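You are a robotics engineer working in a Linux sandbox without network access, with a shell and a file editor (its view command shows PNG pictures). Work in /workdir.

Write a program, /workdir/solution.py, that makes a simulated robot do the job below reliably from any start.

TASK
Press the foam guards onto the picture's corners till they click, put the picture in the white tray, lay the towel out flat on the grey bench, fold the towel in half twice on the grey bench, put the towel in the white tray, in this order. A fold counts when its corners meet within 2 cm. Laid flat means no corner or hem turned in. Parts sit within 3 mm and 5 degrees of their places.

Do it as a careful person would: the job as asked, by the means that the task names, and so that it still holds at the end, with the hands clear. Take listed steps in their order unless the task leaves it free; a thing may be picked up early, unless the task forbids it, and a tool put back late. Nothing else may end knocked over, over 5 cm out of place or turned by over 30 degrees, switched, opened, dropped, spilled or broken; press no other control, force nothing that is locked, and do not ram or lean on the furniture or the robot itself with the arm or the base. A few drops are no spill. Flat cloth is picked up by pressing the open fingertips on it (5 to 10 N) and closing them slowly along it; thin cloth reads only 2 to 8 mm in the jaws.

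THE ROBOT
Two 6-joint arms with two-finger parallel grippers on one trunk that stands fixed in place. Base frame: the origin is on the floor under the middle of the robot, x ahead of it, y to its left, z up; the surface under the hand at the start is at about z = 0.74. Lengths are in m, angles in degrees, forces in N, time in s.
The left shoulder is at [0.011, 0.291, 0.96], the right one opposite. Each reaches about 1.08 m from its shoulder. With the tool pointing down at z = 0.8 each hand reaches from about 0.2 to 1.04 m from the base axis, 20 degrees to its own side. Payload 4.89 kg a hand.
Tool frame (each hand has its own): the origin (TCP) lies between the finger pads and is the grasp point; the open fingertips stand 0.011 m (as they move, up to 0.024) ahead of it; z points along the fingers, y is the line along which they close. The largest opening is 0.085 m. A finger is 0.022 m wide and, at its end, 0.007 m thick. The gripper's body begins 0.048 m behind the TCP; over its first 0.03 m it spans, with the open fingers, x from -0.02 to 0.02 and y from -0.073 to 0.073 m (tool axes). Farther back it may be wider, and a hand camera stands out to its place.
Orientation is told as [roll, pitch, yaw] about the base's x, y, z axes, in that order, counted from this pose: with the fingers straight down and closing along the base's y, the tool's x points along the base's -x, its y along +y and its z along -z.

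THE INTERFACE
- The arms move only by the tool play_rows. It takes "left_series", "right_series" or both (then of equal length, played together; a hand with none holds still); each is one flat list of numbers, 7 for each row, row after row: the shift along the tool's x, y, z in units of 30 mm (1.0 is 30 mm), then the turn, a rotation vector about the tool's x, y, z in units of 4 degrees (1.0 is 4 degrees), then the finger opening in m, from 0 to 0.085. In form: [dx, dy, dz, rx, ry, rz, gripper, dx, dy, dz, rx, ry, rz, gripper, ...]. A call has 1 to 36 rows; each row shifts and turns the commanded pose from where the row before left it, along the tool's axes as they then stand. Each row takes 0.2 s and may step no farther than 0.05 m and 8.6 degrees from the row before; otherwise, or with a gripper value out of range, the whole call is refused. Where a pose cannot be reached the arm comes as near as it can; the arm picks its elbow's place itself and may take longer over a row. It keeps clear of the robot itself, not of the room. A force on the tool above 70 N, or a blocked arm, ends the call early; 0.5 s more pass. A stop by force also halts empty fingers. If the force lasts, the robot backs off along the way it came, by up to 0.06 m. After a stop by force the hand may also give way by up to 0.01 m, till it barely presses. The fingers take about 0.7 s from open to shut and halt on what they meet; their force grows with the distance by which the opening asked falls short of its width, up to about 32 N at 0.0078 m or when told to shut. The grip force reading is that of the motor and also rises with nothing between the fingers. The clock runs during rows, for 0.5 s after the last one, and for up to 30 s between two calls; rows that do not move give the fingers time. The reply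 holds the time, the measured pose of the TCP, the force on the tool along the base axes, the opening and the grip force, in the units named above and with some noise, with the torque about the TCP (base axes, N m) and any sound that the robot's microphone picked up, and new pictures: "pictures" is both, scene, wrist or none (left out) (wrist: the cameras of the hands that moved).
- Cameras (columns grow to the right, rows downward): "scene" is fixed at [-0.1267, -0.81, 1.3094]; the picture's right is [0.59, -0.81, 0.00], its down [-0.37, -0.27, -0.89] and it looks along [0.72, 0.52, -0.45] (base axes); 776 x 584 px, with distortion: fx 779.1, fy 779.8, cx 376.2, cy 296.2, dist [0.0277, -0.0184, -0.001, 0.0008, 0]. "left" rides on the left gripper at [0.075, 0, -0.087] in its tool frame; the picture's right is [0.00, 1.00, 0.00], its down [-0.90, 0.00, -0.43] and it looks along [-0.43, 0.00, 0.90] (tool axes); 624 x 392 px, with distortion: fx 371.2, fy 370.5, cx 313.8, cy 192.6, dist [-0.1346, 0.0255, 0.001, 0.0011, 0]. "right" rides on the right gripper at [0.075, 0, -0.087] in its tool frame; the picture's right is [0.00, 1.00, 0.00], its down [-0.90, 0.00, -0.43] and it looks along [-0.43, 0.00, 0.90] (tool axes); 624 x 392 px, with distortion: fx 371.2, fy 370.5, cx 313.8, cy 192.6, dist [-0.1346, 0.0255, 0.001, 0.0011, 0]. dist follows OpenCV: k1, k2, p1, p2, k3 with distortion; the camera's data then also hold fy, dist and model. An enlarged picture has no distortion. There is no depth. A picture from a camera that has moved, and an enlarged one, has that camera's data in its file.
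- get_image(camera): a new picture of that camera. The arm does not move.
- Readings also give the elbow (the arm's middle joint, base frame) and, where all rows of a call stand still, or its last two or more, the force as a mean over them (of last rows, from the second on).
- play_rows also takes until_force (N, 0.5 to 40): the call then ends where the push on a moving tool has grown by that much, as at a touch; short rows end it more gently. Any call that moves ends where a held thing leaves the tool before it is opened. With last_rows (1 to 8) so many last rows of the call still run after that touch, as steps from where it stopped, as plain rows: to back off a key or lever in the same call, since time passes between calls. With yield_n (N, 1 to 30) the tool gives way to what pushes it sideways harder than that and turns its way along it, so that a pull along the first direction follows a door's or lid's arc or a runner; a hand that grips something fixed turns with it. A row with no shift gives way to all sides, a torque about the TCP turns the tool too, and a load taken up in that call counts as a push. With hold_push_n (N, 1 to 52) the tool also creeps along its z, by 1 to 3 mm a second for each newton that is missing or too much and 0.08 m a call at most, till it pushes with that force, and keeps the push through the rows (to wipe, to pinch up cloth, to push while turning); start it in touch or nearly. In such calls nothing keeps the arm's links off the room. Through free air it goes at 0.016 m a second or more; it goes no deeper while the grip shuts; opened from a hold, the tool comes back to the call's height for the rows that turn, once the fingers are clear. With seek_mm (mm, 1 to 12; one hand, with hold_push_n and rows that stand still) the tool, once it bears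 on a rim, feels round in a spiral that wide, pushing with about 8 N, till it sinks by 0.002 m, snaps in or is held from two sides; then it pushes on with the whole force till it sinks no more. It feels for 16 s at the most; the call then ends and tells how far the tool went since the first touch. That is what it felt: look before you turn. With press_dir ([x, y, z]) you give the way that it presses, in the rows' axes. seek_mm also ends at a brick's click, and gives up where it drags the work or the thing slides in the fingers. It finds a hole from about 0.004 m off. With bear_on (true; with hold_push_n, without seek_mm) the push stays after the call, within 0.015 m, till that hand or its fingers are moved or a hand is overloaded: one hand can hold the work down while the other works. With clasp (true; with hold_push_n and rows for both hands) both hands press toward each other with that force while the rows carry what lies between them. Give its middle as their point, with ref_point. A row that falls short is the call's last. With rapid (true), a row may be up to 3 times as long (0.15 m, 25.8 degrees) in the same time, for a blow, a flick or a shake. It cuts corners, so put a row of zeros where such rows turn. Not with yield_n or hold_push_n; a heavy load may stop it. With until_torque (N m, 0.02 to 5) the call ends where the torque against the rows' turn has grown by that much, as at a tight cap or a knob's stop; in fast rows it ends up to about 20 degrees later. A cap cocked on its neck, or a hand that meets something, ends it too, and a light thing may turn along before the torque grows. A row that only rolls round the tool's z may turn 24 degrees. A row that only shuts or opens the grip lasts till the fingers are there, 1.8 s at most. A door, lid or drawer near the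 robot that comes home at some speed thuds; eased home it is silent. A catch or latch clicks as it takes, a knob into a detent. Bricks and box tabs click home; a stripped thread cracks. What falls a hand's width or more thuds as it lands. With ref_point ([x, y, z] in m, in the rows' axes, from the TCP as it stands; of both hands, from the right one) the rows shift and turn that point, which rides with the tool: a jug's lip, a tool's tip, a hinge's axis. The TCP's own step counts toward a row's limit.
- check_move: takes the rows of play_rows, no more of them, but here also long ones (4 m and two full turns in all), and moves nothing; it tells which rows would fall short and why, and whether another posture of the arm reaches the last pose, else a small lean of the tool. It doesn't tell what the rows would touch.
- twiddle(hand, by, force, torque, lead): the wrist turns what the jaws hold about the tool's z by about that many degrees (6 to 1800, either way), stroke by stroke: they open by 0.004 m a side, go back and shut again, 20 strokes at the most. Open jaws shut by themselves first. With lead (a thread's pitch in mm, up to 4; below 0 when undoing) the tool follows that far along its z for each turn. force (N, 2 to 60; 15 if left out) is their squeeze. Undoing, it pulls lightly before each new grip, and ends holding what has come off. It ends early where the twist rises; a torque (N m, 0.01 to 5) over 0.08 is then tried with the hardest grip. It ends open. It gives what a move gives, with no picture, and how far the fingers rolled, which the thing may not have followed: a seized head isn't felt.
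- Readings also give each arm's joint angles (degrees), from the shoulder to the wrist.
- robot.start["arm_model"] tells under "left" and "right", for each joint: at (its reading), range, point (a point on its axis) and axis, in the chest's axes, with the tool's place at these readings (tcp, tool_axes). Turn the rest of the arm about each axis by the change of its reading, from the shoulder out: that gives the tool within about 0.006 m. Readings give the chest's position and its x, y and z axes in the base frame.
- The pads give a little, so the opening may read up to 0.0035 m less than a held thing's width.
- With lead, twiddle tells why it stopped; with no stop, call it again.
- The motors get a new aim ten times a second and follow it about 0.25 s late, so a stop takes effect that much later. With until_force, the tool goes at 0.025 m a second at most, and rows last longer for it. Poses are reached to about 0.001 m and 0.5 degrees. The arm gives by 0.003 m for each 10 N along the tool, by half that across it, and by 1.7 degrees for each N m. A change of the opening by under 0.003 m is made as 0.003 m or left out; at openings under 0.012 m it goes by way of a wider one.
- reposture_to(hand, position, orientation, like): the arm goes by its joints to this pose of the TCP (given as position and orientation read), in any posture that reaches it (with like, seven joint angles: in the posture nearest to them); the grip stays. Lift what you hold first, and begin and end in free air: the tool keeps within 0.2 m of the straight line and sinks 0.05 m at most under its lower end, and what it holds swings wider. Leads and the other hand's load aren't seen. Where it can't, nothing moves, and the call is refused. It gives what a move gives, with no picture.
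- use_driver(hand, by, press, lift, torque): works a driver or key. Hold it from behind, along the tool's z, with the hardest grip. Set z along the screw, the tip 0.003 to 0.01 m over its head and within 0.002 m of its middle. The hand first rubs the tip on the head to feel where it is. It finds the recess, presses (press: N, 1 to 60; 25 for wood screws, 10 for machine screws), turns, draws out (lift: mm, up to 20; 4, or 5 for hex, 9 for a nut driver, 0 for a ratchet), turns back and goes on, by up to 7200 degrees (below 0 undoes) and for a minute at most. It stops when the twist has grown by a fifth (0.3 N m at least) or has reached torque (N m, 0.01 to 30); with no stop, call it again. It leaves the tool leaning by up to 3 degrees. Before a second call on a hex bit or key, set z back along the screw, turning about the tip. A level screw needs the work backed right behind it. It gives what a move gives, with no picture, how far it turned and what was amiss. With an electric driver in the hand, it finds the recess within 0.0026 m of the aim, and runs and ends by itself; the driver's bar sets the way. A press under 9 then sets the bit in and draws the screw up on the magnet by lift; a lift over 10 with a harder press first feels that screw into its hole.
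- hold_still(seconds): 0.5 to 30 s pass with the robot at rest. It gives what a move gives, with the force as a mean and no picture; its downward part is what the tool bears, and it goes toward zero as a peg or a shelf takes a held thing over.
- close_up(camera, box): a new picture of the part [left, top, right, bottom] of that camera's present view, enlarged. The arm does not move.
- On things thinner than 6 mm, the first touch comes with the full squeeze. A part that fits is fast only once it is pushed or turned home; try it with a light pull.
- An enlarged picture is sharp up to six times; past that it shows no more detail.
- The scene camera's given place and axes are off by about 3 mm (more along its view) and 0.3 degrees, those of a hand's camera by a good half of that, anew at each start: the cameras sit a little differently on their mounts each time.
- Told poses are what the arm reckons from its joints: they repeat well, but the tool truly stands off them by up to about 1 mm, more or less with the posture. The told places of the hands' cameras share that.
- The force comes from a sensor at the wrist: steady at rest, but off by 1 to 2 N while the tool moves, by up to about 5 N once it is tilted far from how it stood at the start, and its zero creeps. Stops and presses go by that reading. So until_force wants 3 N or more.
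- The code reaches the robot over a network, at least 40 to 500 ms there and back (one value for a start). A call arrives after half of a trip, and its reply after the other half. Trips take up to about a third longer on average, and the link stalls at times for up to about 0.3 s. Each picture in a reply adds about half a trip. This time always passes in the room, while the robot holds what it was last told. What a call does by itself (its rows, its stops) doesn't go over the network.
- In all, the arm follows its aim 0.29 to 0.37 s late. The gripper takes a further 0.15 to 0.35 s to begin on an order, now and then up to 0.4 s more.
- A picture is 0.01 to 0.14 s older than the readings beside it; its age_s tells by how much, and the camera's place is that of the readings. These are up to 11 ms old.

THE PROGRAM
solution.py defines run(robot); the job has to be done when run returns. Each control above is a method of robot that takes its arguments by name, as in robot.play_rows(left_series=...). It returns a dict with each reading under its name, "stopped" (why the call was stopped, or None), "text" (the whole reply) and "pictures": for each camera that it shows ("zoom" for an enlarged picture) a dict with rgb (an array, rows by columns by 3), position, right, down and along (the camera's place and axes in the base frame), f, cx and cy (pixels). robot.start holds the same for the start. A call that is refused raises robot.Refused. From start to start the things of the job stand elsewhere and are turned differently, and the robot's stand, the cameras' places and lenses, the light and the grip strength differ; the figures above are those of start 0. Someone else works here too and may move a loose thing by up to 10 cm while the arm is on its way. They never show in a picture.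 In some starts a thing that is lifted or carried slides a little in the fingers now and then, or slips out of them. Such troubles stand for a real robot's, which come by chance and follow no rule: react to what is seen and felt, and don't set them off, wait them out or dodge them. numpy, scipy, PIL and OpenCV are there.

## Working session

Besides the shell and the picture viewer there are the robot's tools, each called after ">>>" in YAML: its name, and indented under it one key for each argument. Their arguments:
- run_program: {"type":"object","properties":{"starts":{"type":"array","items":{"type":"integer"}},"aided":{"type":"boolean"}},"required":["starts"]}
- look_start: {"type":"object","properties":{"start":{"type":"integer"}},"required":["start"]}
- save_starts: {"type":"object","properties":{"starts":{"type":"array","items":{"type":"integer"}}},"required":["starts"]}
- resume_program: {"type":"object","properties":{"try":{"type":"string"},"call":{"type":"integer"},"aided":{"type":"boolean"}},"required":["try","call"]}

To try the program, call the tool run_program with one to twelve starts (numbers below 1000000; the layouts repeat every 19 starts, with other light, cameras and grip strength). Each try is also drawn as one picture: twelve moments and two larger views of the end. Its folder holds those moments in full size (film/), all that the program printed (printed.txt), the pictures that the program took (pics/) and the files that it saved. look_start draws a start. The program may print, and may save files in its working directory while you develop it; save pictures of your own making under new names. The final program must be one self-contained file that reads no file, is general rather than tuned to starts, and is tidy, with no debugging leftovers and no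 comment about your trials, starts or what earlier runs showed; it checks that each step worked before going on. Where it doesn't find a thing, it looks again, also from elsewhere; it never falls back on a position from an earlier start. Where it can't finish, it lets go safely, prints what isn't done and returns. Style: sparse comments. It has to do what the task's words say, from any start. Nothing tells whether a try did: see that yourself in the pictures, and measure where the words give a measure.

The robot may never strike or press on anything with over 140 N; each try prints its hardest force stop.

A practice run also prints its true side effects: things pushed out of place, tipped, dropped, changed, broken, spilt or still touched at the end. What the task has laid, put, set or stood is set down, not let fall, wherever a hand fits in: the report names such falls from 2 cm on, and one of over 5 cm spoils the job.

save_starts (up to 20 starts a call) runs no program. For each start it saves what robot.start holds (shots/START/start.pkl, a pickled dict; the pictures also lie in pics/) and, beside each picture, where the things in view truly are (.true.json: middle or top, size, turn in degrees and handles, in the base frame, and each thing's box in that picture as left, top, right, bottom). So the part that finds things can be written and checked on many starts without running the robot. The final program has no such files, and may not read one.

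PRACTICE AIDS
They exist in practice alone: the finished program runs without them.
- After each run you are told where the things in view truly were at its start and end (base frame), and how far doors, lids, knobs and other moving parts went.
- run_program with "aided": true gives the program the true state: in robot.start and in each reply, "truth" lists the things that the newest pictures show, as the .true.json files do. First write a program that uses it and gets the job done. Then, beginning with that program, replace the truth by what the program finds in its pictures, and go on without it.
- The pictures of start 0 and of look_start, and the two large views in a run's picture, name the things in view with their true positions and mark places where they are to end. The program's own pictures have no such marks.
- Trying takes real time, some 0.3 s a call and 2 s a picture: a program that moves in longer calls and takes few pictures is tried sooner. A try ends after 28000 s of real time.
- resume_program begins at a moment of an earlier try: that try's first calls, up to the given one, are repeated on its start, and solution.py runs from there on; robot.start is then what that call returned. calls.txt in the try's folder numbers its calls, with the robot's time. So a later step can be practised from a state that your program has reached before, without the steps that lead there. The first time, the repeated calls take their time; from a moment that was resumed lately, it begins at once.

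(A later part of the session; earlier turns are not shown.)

>>> run_program:
  starts: [9,15]
  aided: true

```text
start 9: the program ran to its end; ended at 234 s after 95 calls; force stops 0; side effects: none; picture: runs/025_start9/film.png
truly, at the start (base frame, m): corner guard middle [0.774, 0.004, 0.763], turned 96.0 degrees; corner guard middle [0.699, -0.004, 0.763], turned 96.0 degrees; corner guard middle [0.764, 0.103, 0.763], turned 96.0 degrees; corner guard middle [0.688, 0.095, 0.763], turned 96.0 degrees; picture middle [0.566, 0.032, 0.764], turned 96.0 degrees; white tray top [0.516, -0.661, 0.744], turned -94.0 degrees; towel middle [0.536, -0.218, 0.761], its own corners [[0.495, -0.244, 0.743], [0.578, -0.324, 0.743], [0.561, -0.082, 0.743], [0.383, -0.206, 0.743]], 29% lying open; grey bench top [0.72, -0.32, 0.74], turned -90.0 degrees; picture board middle [0.644, 0.04, 0.749], turned 96.0 degrees; white tray middle [0.516, -0.661, 0.767], turned -94.0 degrees
truly, at the end (base frame, m): corner guard middle [0.692, 0.126, 0.782], turned 95.0 degrees; corner guard middle [0.696, 0.13, 0.763], turned 95.0 degrees; corner guard middle [0.604, 0.239, 0.773], turned -174.0 degrees; corner guard middle [0.511, 0.231, 0.773], turned -84.0 degrees; picture middle [0.564, 0.169, 0.764], turned 95.0 degrees; white tray top [0.516, -0.661, 0.744], turned -94.0 degrees; towel middle [0.536, -0.217, 0.76], its own corners [[0.495, -0.244, 0.743], [0.578, -0.324, 0.743], [0.576, -0.066, 0.746], [0.383, -0.206, 0.743]], 31% lying open; grey bench top [0.72, -0.32, 0.74], turned -90.0 degrees; white tray middle [0.516, -0.661, 0.767], turned -94.0 degrees
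Not done: no loose guard was found

start 15: the program ran to its end; ended at 474 s after 160 calls; force stops 0; side effects: none; picture: runs/025_start15/film.png
truly, at the start (base frame, m): corner guard middle [0.329, -0.026, 0.763], turned 3.0 degrees; corner guard middle [0.325, 0.05, 0.763], turned 3.0 degrees; corner guard middle [0.425, 0.056, 0.763], turned 1.0 degrees; picture middle [0.368, 0.18, 0.764], turned 3.0 degrees; towel middle [0.417, -0.109, 0.764], its own corners [[0.39, -0.147, 0.743], [0.498, -0.189, 0.743], [0.403, 0.029, 0.757], [0.276, -0.16, 0.745]], 29% lying open; grey bench top [0.62, -0.17, 0.74], turned -90.0 degrees; picture board middle [0.372, 0.102, 0.749], turned 3.0 degrees; white tray middle [0.398, -0.476, 0.767], turned -92.0 degrees
truly, at the end (base frame, m): corner guard middle [0.302, 0.251, 0.773], turned 3.0 degrees; corner guard middle [0.328, 0.171, 0.763], turned 5.0 degrees; corner guard middle [0.436, 0.259, 0.773], turned 93.0 degrees; corner guard middle [0.43, 0.352, 0.773], turned -177.0 degrees; picture middle [0.366, 0.302, 0.764], turned 3.0 degrees; white tray top [0.398, -0.476, 0.744], turned -92.0 degrees; towel middle [0.426, -0.093, 0.757], its own corners [[0.39, -0.147, 0.743], [0.501, -0.188, 0.743], [0.473, 0.057, 0.743], [0.251, -0.04, 0.745]], 39% lying open; grey bench top [0.62, -0.17, 0.74], turned -90.0 degrees; white tray middle [0.398, -0.476, 0.767], turned -92.0 degrees; orange t-shirt middle [0.621, -0.77, 0.772], its own corners (two of the hem, then the upper outer ends) [[0.536, -0.785, 0.742], [0.613, -0.767, 0.741], [0.669, -0.869, 0.741], [0.564, -0.696, 0.741]], the middle of its top edge [0.711, -0.798, 0.742], 20% lying open
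Not done: not all guards clicked on
```

```bash
cd /workdir; for s in 9 15; do grep -v " over \| grip \|guard agree\|heard: snap\|since the first" runs/025_start$s/log.txt | cut -c1-240; done
```

```text
   4.2 survey 4 front 0.319 (-1.6 -0.5 -0.2) (-0.2 -2.0 0.1) (-2.2 -2.5 0.0)
  10.9 bar agree 0.78 (-2.3 0.6 -0.3)
  31.9 pulled [0.   0.14 0.  ] lane 0.400 -0.150 (0.0 -0.9 0.2)
  54.6 mount left 14 [ 1.5 -0.7  2.5 -1.1  2.4  0.3] rms 0.21 ['(-1.0 1.2 0.2)', '(-1.1 1.5 0.2)', '(-1.0 1.7 0.4)', '(-1.0 1.7 0.3)']
  67.8   ! 23 stopped in row 6 (left hand): the held thing left the tool; the commanded pose is now the measured one
  84.5   ! 31 stopped in row 3 (left hand): the held thing left the tool; the commanded pose is now the measured one
  87.6   ! 33 stopped in row 2 (left hand): the held thing left the tool; the commanded pose is now the measured one
 108.1   ! 44 stopped in row 3 (left hand): the held thing left the tool; the commanded pose is now the measured one
 109.3   ! 45 stopped in row 3 (left hand): the held thing left the tool; the commanded pose is now the measured one
 129.6   ! 55 stopped in row 7 (left hand): the held thing left the tool; the commanded pose is now the measured one
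 167.5  in 7.5 [ 0.6 -0.2  1.2]
 175.3  press -1.0 True [-8.7  2.2 35. ]
 195.4  in -1.8 [0.  0.3 1.6]
 201.0  seek 8.8 [-0.6  0.7  3.3]
 208.7  press -1.3 True [-6.7  2.2 35.6]
   2.0   ! 1 the left wrist leant on something, up to 83 N | hardest press of base, trunk or arm so far: 57 N | stopped in row 5 (right hand): the arm was blocked; the commanded pose is now the measured one
   4.2   ! 2 the right wrist leant on something, up to 51 N | hardest press of base, trunk or arm so far: 57 N
   4.2 survey 4 front 0.303 (-1.1 5.4 -0.1) (-2.0 0.1 1.4) (53.1 2.5 0.3)
  10.8   ! 3 hardest press of base, trunk or arm so far: 57 N
  10.8 bar agree 0.78 (-2.3 0.4 0.0)
  12.4   ! 4 hardest press of base, trunk or arm so far: 57 N
  16.3   ! 6 hardest press of base, trunk or arm so far: 57 N
  19.5   ! 7 hardest press of base, trunk or arm so far: 57 N
  21.9   ! 8 hardest press of base, trunk or arm so far: 57 N
  24.3   ! 9 hardest press of base, trunk or arm so far: 57 N
  26.9   ! 10 hardest press of base, trunk or arm so far: 57 N
  31.0   ! 11 hardest press of base, trunk or arm so far: 57 N
  31.0 pulled [0.    0.121 0.   ] lane 0.400 -0.150 (48.5 1.7 0.1)
  34.8   ! 12 hardest press of base, trunk or arm so far: 57 N
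  37.4   ! 13 hardest press of base, trunk or arm so far: 57 N
  37.4 uncover 2370 [0.432 0.014 0.75 ] [ 0.2  -0.98  0.  ]
  42.3   ! 14 hardest press of base, trunk or arm so far: 57 N
  43.4   ! 15 hardest press of base, trunk or arm so far: 57 N
  53.2   ! 17 hardest press of base, trunk or arm so far: 57 N
  55.0   ! 18 hardest press of base, trunk or arm so far: 57 N
  55.0 pinch [(0.0041, [2, 110], 2)]
  57.3   ! 19 left hand out of reach, approached as far as the arm can: row 7 (row 7: the arm would meet the other arm; short by 0.016 m and 0.0 degrees) | hardest press of base, trunk or arm so far: 57 N
  61.2   ! 20 hardest press of base, trunk or arm so far: 57 N
  64.0   ! 21 left hand out of reach, approached as far as the arm can: row 6 (row 6: the arm would meet the other arm; short by 0.024 m and 0.0 degrees) | hardest press of base, trunk or arm so far: 57 N
  68.3   ! 22 hardest press of base, trunk or arm so far: 57 N
  71.3   ! 23 hardest press of base, trunk or arm so far: 57 N
  76.9   ! 24 hardest press of base, trunk or arm so far: 57 N
  79.8   ! 25 hardest press of base, trunk or arm so far: 57 N
  84.0   ! 26 hardest press of base, trunk or arm so far: 57 N
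  88.2   ! 27 hardest press of base, trunk or arm so far: 57 N
  96.7   ! 28 hardest press of base, trunk or arm so far: 57 N
  98.2   ! 29 hardest press of base, trunk or arm so far: 57 N
 102.6   ! 30 hardest press of base, trunk or arm so far: 57 N
 102.6 mount left 13 [-0.1  0.6  0.4 -3.7 -0.5 -0.1] rms 0.16 ['(-0.3 1.9 -1.2)', '(0.1 1.2 0.3)', '(-0.3 2.3 -0.3)', '(-0.4 1.5 0.2)']
 104.8   ! 31 hardest press of base, trunk or arm so far: 57 N
 108.2   ! 32 hardest press of base, trunk or arm so far: 57 N
 109.5   ! 33 hardest press of base, trunk or arm so far: 57 N
 111.2   ! 34 hardest press of base, trunk or arm so far: 57 N
 113.2   ! 35 hardest press of base, trunk or arm so far: 57 N
 115.0   ! 36 hardest press of base, trunk or arm so far: 57 N
 118.5   ! 37 hardest press of base, trunk or arm so far: 57 N
 120.3   ! 38 hardest press of base, trunk or arm so far: 57 N
 122.1   ! 39 hardest press of base, trunk or arm so far: 57 N
 123.9   ! 40 hardest press of base, trunk or arm so far: 57 N
 125.7   ! 41 hardest press of base, trunk or arm so far: 57 N
 127.5   ! 42 hardest press of base, trunk or arm so far: 57 N
 130.5   ! 43 hardest press of base, trunk or arm so far: 57 N
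 131.8   ! 44 hardest press of base, trunk or arm so far: 57 N
 133.7   ! 45 hardest press of base, trunk or arm so far: 57 N
 135.9   ! 46 hardest press of base, trunk or arm so far: 57 N
 140.7   ! 47 hardest press of base, trunk or arm so far: 57 N
 144.2   ! 48 hardest press of base, trunk or arm so far: 57 N
 148.9   ! 49 hardest press of base, trunk or arm so far: 57 N
 150.3   ! 50 hardest press of base, trunk or arm so far: 57 N
 151.9   ! 51 hardest press of base, trunk or arm so far: 57 N
 153.9   ! 52 hardest press of base, trunk or arm so far: 57 N
 155.8   ! 53 hardest press of base, trunk or arm so far: 57 N
 160.4   ! 54 hardest press of base, trunk or arm so far: 57 N
 162.2   ! 55 hardest press of base, trunk or arm so far: 57 N
 163.6   ! 56 hardest press of base, trunk or arm so far: 57 N
 165.2  in 1.1 [ 0.1 -0.5  1.2]
 174.8  seek 9.3 [ 0.  -0.8  2.1]
 176.5   ! 59 hardest press of base, trunk or arm so far: 57 N
 178.9   ! 60 hardest press of base, trunk or arm so far: 57 N
 183.1  press -1.4 True [-7.  -1.1 34.5]
 184.2   ! 63 hardest press of base, trunk or arm so far: 57 N
 188.0   ! 64 hardest press of base, trunk or arm so far: 57 N
 189.4   ! 65 hardest press of base, trunk or arm so far: 57 N
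 191.1   ! 66 hardest press of base, trunk or arm so far: 57 N
 193.0   ! 67 hardest press of base, trunk or arm so far: 57 N
 194.8   ! 68 hardest press of base, trunk or arm so far: 57 N
 201.7   ! 69 hardest press of base, trunk or arm so far: 57 N
 203.6   ! 70 hardest press of base, trunk or arm so far: 57 N
 204.9   ! 71 hardest press of base, trunk or arm so far: 57 N
 206.6  in 0.5 [-0.1 -0.4 -0.6]
 225.0  seek 11.0 [-8.2  1.3  7.9]
 226.7   ! 74 hardest press of base, trunk or arm so far: 57 N
 228.9   ! 75 hardest press of base, trunk or arm so far: 57 N
 233.1  press -1.1 True [-8.5 -0.8 35.1]
 234.3   ! 78 hardest press of base, trunk or arm so far: 57 N
 240.1   ! 79 hardest press of base, trunk or arm so far: 57 N
 241.5   ! 80 hardest press of base, trunk or arm so far: 57 N
 243.2   ! 81 hardest press of base, trunk or arm so far: 57 N
 245.6   ! 82 hardest press of base, trunk or arm so far: 57 N
 247.5   ! 83 hardest press of base, trunk or arm so far: 57 N
 250.8   ! 84 hardest press of base, trunk or arm so far: 57 N
 252.7   ! 85 hardest press of base, trunk or arm so far: 57 N
 254.0   ! 86 hardest press of base, trunk or arm so far: 57 N
 255.6  in 0.8 [ 0.5 -1.2  1. ]
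 261.4  seek 10.8 [-0.8 -1.2  4.7]
 263.4   ! 89 hardest press of base, trunk or arm so far: 57 N
 265.7   ! 90 hardest press of base, trunk or arm so far: 57 N
 269.9  press -1.1 True [-9.6  1.7 35.1]
 271.1   ! 93 hardest press of base, trunk or arm so far: 57 N
 272.7   ! 94 hardest press of base, trunk or arm so far: 57 N
 274.1   ! 95 hardest press of base, trunk or arm so far: 57 N
 275.7   ! 96 hardest press of base, trunk or arm so far: 57 N
 277.7   ! 97 hardest press of base, trunk or arm so far: 57 N
 279.4   ! 98 hardest press of base, trunk or arm so far: 57 N
 287.0   ! 99 left hand out of reach, approached as far as the arm can: row 33 (row 33: the arm would meet the robot's body; short by 0.005 m and 8.0 degrees) | hardest press of base, trunk or arm so far: 57 N
 288.1   ! 100 hardest press of base, trunk or arm so far: 57 N
 295.7   ! 101 hardest press of base, trunk or arm so far: 57 N
 299.1   ! 103 hardest press of base, trunk or arm so far: 57 N
 301.0   ! 104 hardest press of base, trunk or arm so far: 57 N
 305.5   ! 105 hardest press of base, trunk or arm so far: 57 N
 308.7   ! 106 hardest press of base, trunk or arm so far: 57 N
 312.9   ! 107 hardest press of base, trunk or arm so far: 57 N
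 314.3   ! 108 hardest press of base, trunk or arm so far: 57 N
 316.0   ! 109 hardest press of base, trunk or arm so far: 57 N
 318.8   ! 110 hardest press of base, trunk or arm so far: 57 N
 320.7   ! 111 hardest press of base, trunk or arm so far: 57 N
 328.3   ! 112 left hand out of reach, approached as far as the arm can: row 33 (row 33: the arm would meet the robot's body; short by 0.004 m and 6.0 degrees) | hardest press of base, trunk or arm so far: 57 N
 329.4   ! 113 hardest press of base, trunk or arm so far: 57 N
 337.0   ! 114 hardest press of base, trunk or arm so far: 57 N
 340.8   ! 116 hardest press of base, trunk or arm so far: 57 N
 342.6   ! 117 hardest press of base, trunk or arm so far: 57 N
 347.1   ! 118 hardest press of base, trunk or arm so far: 57 N
 350.4   ! 119 hardest press of base, trunk or arm so far: 57 N
 354.6   ! 120 hardest press of base, trunk or arm so far: 57 N
 356.0   ! 121 hardest press of base, trunk or arm so far: 57 N
 357.7   ! 122 hardest press of base, trunk or arm so far: 57 N
 359.6   ! 123 hardest press of base, trunk or arm so far: 57 N
 361.6   ! 124 hardest press of base, trunk or arm so far: 57 N
 369.1   ! 125 left hand out of reach, approached as far as the arm can: row 33 (row 33: the arm would meet the robot's body; short by 0.003 m and 5.0 degrees) | hardest press of base, trunk or arm so far: 57 N
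 370.3   ! 126 hardest press of base, trunk or arm so far: 57 N
 378.1   ! 127 hardest press of base, trunk or arm so far: 57 N
 381.4   ! 129 hardest press of base, trunk or arm so far: 57 N
 383.2   ! 130 hardest press of base, trunk or arm so far: 57 N
 387.8   ! 131 hardest press of base, trunk or arm so far: 57 N
 391.0   ! 132 hardest press of base, trunk or arm so far: 57 N
 395.1   ! 133 hardest press of base, trunk or arm so far: 57 N
 396.6   ! 134 hardest press of base, trunk or arm so far: 57 N
 398.2   ! 135 hardest press of base, trunk or arm so far: 57 N
 400.2   ! 136 hardest press of base, trunk or arm so far: 57 N
 402.2   ! 137 hardest press of base, trunk or arm so far: 57 N
 409.8   ! 138 left hand out of reach, approached as far as the arm can: row 33 (row 33: the arm would meet the robot's body; short by 0.002 m and 3.0 degrees) | hardest press of base, trunk or arm so far: 57 N
 410.9   ! 139 hardest press of base, trunk or arm so far: 57 N
 418.7   ! 140 hardest press of base, trunk or arm so far: 57 N
 420.0   ! 141 hardest press of base, trunk or arm so far: 57 N
 422.0   ! 142 hardest press of base, trunk or arm so far: 57 N
 423.8   ! 143 hardest press of base, trunk or arm so far: 57 N
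 428.3   ! 144 hardest press of base, trunk or arm so far: 57 N
 431.5   ! 145 hardest press of base, trunk or arm so far: 57 N
 435.8   ! 146 hardest press of base, trunk or arm so far: 57 N
 437.2   ! 147 hardest press of base, trunk or arm so far: 57 N
 438.9   ! 148 hardest press of base, trunk or arm so far: 57 N
 440.8   ! 149 hardest press of base, trunk or arm so far: 57 N
 442.9   ! 150 hardest press of base, trunk or arm so far: 57 N
 450.4   ! 151 left hand out of reach, approached as far as the arm can: row 33 (row 33: the arm would meet the robot's body; short by 0.005 m and 8.0 degrees) | hardest press of base, trunk or arm so far: 57 N
 451.6   ! 152 hardest press of base, trunk or arm so far: 57 N
 453.4   ! 153 hardest press of base, trunk or arm so far: 57 N
 455.2   ! 154 hardest press of base, trunk or arm so far: 57 N
 457.1   ! 155 hardest press of base, trunk or arm so far: 57 N
 458.9   ! 156 hardest press of base, trunk or arm so far: 57 N
 466.7   ! 157 hardest press of base, trunk or arm so far: 57 N
 468.0   ! 158 hardest press of base, trunk or arm so far: 57 N
 469.9   ! 159 hardest press of base, trunk or arm so far: 57 N
 473.5   ! 160 hardest press of base, trunk or arm so far: 57 N
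```

```bash
cd /workdir && ls dev && wc -l dev/*.py && cat dev/base.py dev/debug.py dev/kin.py dev/rig.py
```

```text
base.py
build.sh
cam.py
cloth.py
data.py
debug.py
e1.py
e10.py
e11.py
e12.py
e13.py
e14.py
e15.py
e16.py
e2.py
e3.py
e4.py
e5.py
e6.py
e7.py
e8.py
e9.py
exp.py
fake.py
kcheck.py
kin.py
lab.py
layouts.py
main.py
mont.py
rig.py
rigid.py
scout.py
see.py
soft.py
things.py
util.py
    54 dev/base.py
    39 dev/cam.py
   107 dev/cloth.py
    34 dev/data.py
    32 dev/debug.py
    30 dev/e1.py
    89 dev/e10.py
    30 dev/e11.py
    11 dev/e12.py
    38 dev/e13.py
    35 dev/e14.py
    36 dev/e15.py
    17 dev/e16.py
    19 dev/e2.py
    33 dev/e3.py
     6 dev/e4.py
    35 dev/e5.py
    23 dev/e6.py
    34 dev/e7.py
    44 dev/e8.py
    82 dev/e9.py
    43 dev/exp.py
    33 dev/fake.py
    21 dev/kcheck.py
    48 dev/kin.py
    76 dev/lab.py
    25 dev/layouts.py
    14 dev/main.py
    13 dev/mont.py
   116 dev/rig.py
   344 dev/rigid.py
    56 dev/scout.py
   187 dev/see.py
   202 dev/soft.py
    77 dev/things.py
    11 dev/util.py
  2094 total
import itertools
import math

import cv2
import numpy as np
from scipy.ndimage import distance_transform_edt, gaussian_filter1d, map_coordinates, minimum_filter1d
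from scipy.spatial.transform import Rotation as Rot

HOME = np.diag([-1.0, 1.0, -1.0])
X, Y, UP = np.eye(3)
OPEN = 0.085
HANDS = ('left', 'right')
SIDE = {'left': 1.0, 'right': -1.0}
OTHER = {'left': 'right', 'right': 'left'}
LENS = np.array([0.075, 0, -0.087])


def unit(v):
    v = np.asarray(v, float)
    return v / (np.linalg.norm(v) + 1e-12)


def wrap(a, period=360.0):
    return (a + period / 2) % period - period / 2


def heading(a):
    return np.array([math.cos(math.radians(a)), math.sin(math.radians(a)), 0.0])


def bearing(v):
    return math.degrees(math.atan2(v[1], v[0]))


def turn(axis, a):
    return Rot.from_rotvec(unit(axis) * math.radians(a)).as_matrix()


def down(yaw, pitch=0.0, roll=0.0):
    return Rot.from_euler('xyz', [roll, pitch, yaw], degrees=True).as_matrix() @ HOME


def at(p, z):
    return np.array([p[0], p[1], z], float)


def apart(a, b):
    return math.hypot(a[0] - b[0], a[1] - b[1])


def lean_and_yaw(R):
    axis = np.cross(-UP, R[:, 2])
    lean = unit(axis) * math.atan2(np.linalg.norm(axis), -R[2, 2])
    return lean, bearing(Rot.from_rotvec(-lean).apply(-R[:, 0]))
import json, time
np.set_printoptions(suppress=True, linewidth=200, legacy='1.25')
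KNOWN = {}
def log(*a):
    with open('log.txt', 'a') as f: print('%6.1f' % KNOWN.get('t', 0), *a, file=f)
def absorb(r):
    KNOWN['t'] = r['t']; names = {}
    for t in r.get('truth') or []:
        t = dict(t)
        if t['name'] == 'picture board' and 'centre' not in t: t['centre'] = t['top']
        t.setdefault('centre', t.get('top')); names.setdefault(t['name'], []).append(t)
    KNOWN.update(names)
    if names:
        with open('truth.jsonl', 'a') as f: f.write(json.dumps({'t': r['t'], 'n': KNOWN.get('n', 0), 'truth': r['truth']}) + '\n')
def trace(g, way, options):
    r = g.last; KNOWN['n'] = KNOWN.get('n', 0) + 1; absorb(r)
    extra = ' | '.join(l for l in r['text'].split('\n') if not l.startswith(('left_', 'right_', 'chest', 't:', 'left joints', 'right joints', 'stops so far', 'picture', 'truth')))
    if extra and not ('until_force' in options and 'as much as was asked' in extra and 'heard' not in extra): log('  !', KNOWN['n'], extra[:230])
def miss(g, name, p, per=180):
    if name not in KNOWN: return '-'
    t = min(KNOWN[name], key=lambda t: apart(t['centre'], p)); c = t['centre']
    return '(%.1f %.1f %.1f)' % ((p[0] - c[0]) * 1000, (p[1] - c[1]) * 1000, wrap(p[2] - t['yaw'], per))
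def fact(g, name):
    return [{k: v for k, v in t.items() if k in ('centre', 'yaw', 'tilt', 'foot_top_z')} for t in KNOWN.get(name, [])]
def mm(v): return (np.asarray(v)[..., :2] * 1000).round().astype(int).tolist()
def own():
    return np.array(KNOWN['towel'][0]['own_corners']) if 'towel' in KNOWN else np.zeros((4, 3))
def towel_fact():
    if 'towel' not in KNOWN: return '-'
    t = KNOWN['towel'][0]; return 'open %.2f top %.3f' % (t['lies_open'], t['top_z'])
def spread():
    C = own(); return 'SPREAD %.0f' % (1000 * max(apart(a, b) for a in C for b in C)), 'REL', ((C - C[3]) * 1000).round().astype(int).tolist()
PARK = {h: (np.array([0.36, 0.58 * SIDE[h], 1.05]), down(0)) for h in HANDS}


def norm(v):
    return np.linalg.norm(v, axis=-1, keepdims=True)


def dot(a, b):
    return np.sum(a * b, -1, keepdims=True)


def arm_shape(h, p, R):
    """For tool poses (N x 3, N x 3 x 3): the spare reach, the last joint's angle and capsules round the links."""
    s = -SIDE[h]
    shoulder = np.array([0.06, 0.42 * SIDE[h], 0.96])
    x, y, z = R[..., 0], R[..., 1], R[..., 2]
    wrist = p - 0.242 * z
    d = wrist - shoulder
    rho = np.maximum(np.hypot(d[:, 0], d[:, 1]), 0.135)
    a = np.arctan2(d[:, 1], d[:, 0]) - s * np.arcsin(0.134 / rho)
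    f = np.stack([np.cos(a), np.sin(a), 0 * a], -1)
    n = np.cross(UP, f)
    u = np.cross(z, n)
    u /= norm(u) + 1e-9
    knuckle = wrist - 0.1 * u
    n = n * s
    span = knuckle - 0.134 * n - shoulder
    D = norm(span)
    slope = np.arctan2(span[:, 2:], dot(span, f)) + np.arccos(np.clip((0.425 ** 2 + D ** 2 - 0.392 ** 2) / (0.85 * D), -1, 1))
    elbow = shoulder + 0.425 * (np.cos(slope) * f + np.sin(slope) * UP)
    roll = np.degrees(np.arctan2(dot(np.cross(-x, u), z), dot(-x, u)))[:, 0]
    lens = p + 0.075 * x - 0.087 * z
    links = [(shoulder + 0.138 * n, elbow + 0.138 * n, 0.055), (shoulder - 0.1 * UP + 0 * n, shoulder + 0.138 * n, 0.06),
             (elbow + 0.02 * n, elbow + 0.147 * n, 0.055), (elbow + 0.007 * n, knuckle - 0.127 * n, 0.04),
             (knuckle - 0.147 * n, knuckle, 0.04), (knuckle - 0.01 * u, wrist + 0.01 * u, 0.04),
             (wrist - 0.02 * z, p - 0.09 * z, 0.043), (lens, lens - 0.02 * x - 0.03 * z, 0.025),
             (p - 0.055 * z - 0.04 * y, p - 0.055 * z + 0.04 * y, 0.025), (p - 0.055 * z, p + 0.01 * z, 0.02)]
    return 0.817 - D[:, 0], roll, links


def capsule_gap(a, b):
    (p, p1, r), (q, q1, s) = a, b
    u, v, w = p1 - p, q1 - q, p - q
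    uu, uv, vv, uw, vw = dot(u, u), dot(u, v), dot(v, v), dot(u, w), dot(v, w)
    i = np.clip((uv * vw - vv * uw) / (uu * vv - uv * uv + 1e-12), 0, 1)
    j = np.clip((uv * i + vw) / vv, 0, 1)
    i = np.clip((uv * j - uw) / uu, 0, 1)
    return norm(w + i * u - j * v)[:, 0] - r - s


class Rig:
    """Plays straight moves for one or both hands and keeps track of the commanded poses."""

    def __init__(self, robot):
        self.robot = robot
        self.last = robot.start
        self.grip = {h: OPEN for h in HANDS}
        self.pos, self.rot, self.heard, self.cut = {}, {}, '', False
        for h in HANDS:
            self.pos[h], self.rot[h] = self.measured(h)

    def measured(self, h):
        o = self.last[h + '_orientation']
        return np.array(self.last[h + '_position'], float), down(o[2], o[1], o[0])

    def gap(self, h):
        return self.last[h + '_finger_gap']

    def squeeze(self, h):
        return self.last[h + '_finger_force']

    def force(self, h):
        return np.array(self.last[h + '_force'], float)

    def follow(self, h, slack):
        p, R = self.measured(h)
        push = -self.force(h) @ R[:, 2]
        if push > 3:
            p = p + 0.0003 * push * R[:, 2]
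        if np.linalg.norm(p - self.pos[h]) > slack:
            self.pos[h] = p
        if Rot.from_matrix(R.T @ self.rot[h]).magnitude() > 8 * slack:
            self.rot[h] = R

    def path(self, legs, step):
        """A leg maps hands to (position, rotation, opening), None for no change, and may give 'rows' and 'step'."""
        hands = [h for h in HANDS if any(h in leg for leg in legs)]
        way = {h: [(self.pos[h], self.rot[h], self.grip[h])] for h in hands}
        for leg in legs:
            n, spans = leg.get('rows', 1), {}
            for h in hands:
                p, R, _ = way[h][-1]
                q, S, grip = (a if b is None else b for a, b in zip(way[h][-1], (*leg.get(h, ()), None, None, None)))
                (lean, yaw), (lean1, yaw1) = lean_and_yaw(R), lean_and_yaw(S)
                roll = np.diff(arm_shape(h, np.array([p, q]), np.array([R, S]))[1])[0]
                spin = wrap(yaw1 - yaw)
                if abs(spin) > 30:
                    spin = roll + wrap(spin - roll)
                spans[h] = (p, q - p, lean, lean1 - lean, yaw, spin, grip)
                angle = math.degrees(np.linalg.norm(lean1 - lean))
                angle = math.sqrt(angle ** 2 + spin ** 2 + angle * abs(spin))
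                n = max(n, math.ceil(np.linalg.norm(q - p) / leg.get('step', step)), math.ceil(angle / 8.0))
            for h, (p, dp, lean, dlean, yaw, spin, grip) in spans.items():
                for t in np.arange(1, n + 1) / n:
                    way[h].append((p + t * dp, Rot.from_rotvec(lean + t * dlean).as_matrix() @ down(yaw + t * spin), grip))
        return way

    def go(self, *legs, step=0.045, pictures='none', **options):
        way = self.path(legs, step)
        total = len(next(iter(way.values()))) - 1
        for i in range(0, total, 36):
            end, series = min(i + 36, total), {}
            for h, poses in way.items():
                series[h + '_series'] = [
                    float(x) for (p, R, _), (q, S, grip) in zip(poses[i:end], poses[i + 1:end + 1])
                    for x in (*(R.T @ (q - p) / 0.03), *(Rot.from_matrix(R.T @ S).as_rotvec(degrees=True) / 4), grip)]
            self.last = self.robot.play_rows(pictures=pictures if end == total else 'none', **series, **options)
            self.heard += self.last['text']
            trace(self, way, options)  #D
            self.cut = bool(self.last['stopped']) or 'out of reach' in self.last['text']
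            for h in way:
                self.pos[h], self.rot[h], self.grip[h] = way[h][end]
                self.follow(h, 0.0 if self.cut else 0.001 if 'hold_push_n' in options else 0.002)
            if self.cut:
                break
        return self.last

    def move(self, h, *way, **options):
        return self.go(*[{h: w} for w in way], **options)

    def room(self, way):
        """The least margin along the poses to the arms' reach, wrist stops, own bases and each other."""
        margin, links = 1.0, {}
        for h in HANDS:
            poses = way.get(h, [(self.pos[h], self.rot[h])])
            spare, roll, links[h] = arm_shape(h, np.array([w[0] for w in poses]), np.array([w[1] for w in poses]))
            if h in way:
                own = min(capsule_gap(a, b).min() for a in links[h][:2] for b in links[h][4:])
                margin = min(margin, spare.min() - 0.002, (173 - np.abs(roll).max()) / 1000, own - 0.09)
        return min(margin, min(capsule_gap(a, b).min() for a in links['left'] for b in links['right']) - 0.005)

    def ease(self, h, *poses):
        """The margin of one arm at these poses while the other is parked."""
        return self.room({h: poses, OTHER[h]: [PARK[OTHER[h]]]})

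    def travel(self, goals, height=0.89, **options):
        """Goes up, over and down to the goals by the first route on which the arms have room."""
        rise = {h: (at(self.pos[h], max(self.pos[h][2], height)),) for h in HANDS if self.pos[h][2] < height and h in goals}
        over = {h: (at(p, max(p[2], height)), *rest) for h, (p, *rest) in goals.items()}
        aside = [leg for h in HANDS if h not in goals for leg in ({h: (at(self.pos[h], max(self.pos[h][2], 0.95)),)}, {h: PARK[h]})]
        midway = {h: (at((0.52, 0.3 * SIDE[h]), over[h][0][2]), None, *goals[h][2:]) for h in goals}
        singly = [{h: over[h]} for h in goals]
        routes = [[over], aside[:1] + [dict(over, **aside[1])] if aside else singly, aside + singly[::-1],
                  aside + [midway, over], aside + [midway] + singly, aside + [midway] + singly[::-1]]
        best = (-9, None)
        for route in routes:
            legs = [rise] * bool(rise) + route + [goals] * any(p[2] < height for p, *_ in goals.values())
            margin = self.room({h: poses[1:] for h, poses in self.path(legs, 0.045).items()})
            if margin > best[0] + 0.003:
                best = (margin, legs)
            if best[0] >= 0:
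                break
        if best[0] < 0: log('tight route %.3f' % best[0], {h: goals[h][0].round(2) for h in goals})  #D
        return self.go(*best[1], *[{h: () for h in goals}] * ('pictures' in options), **options)
```

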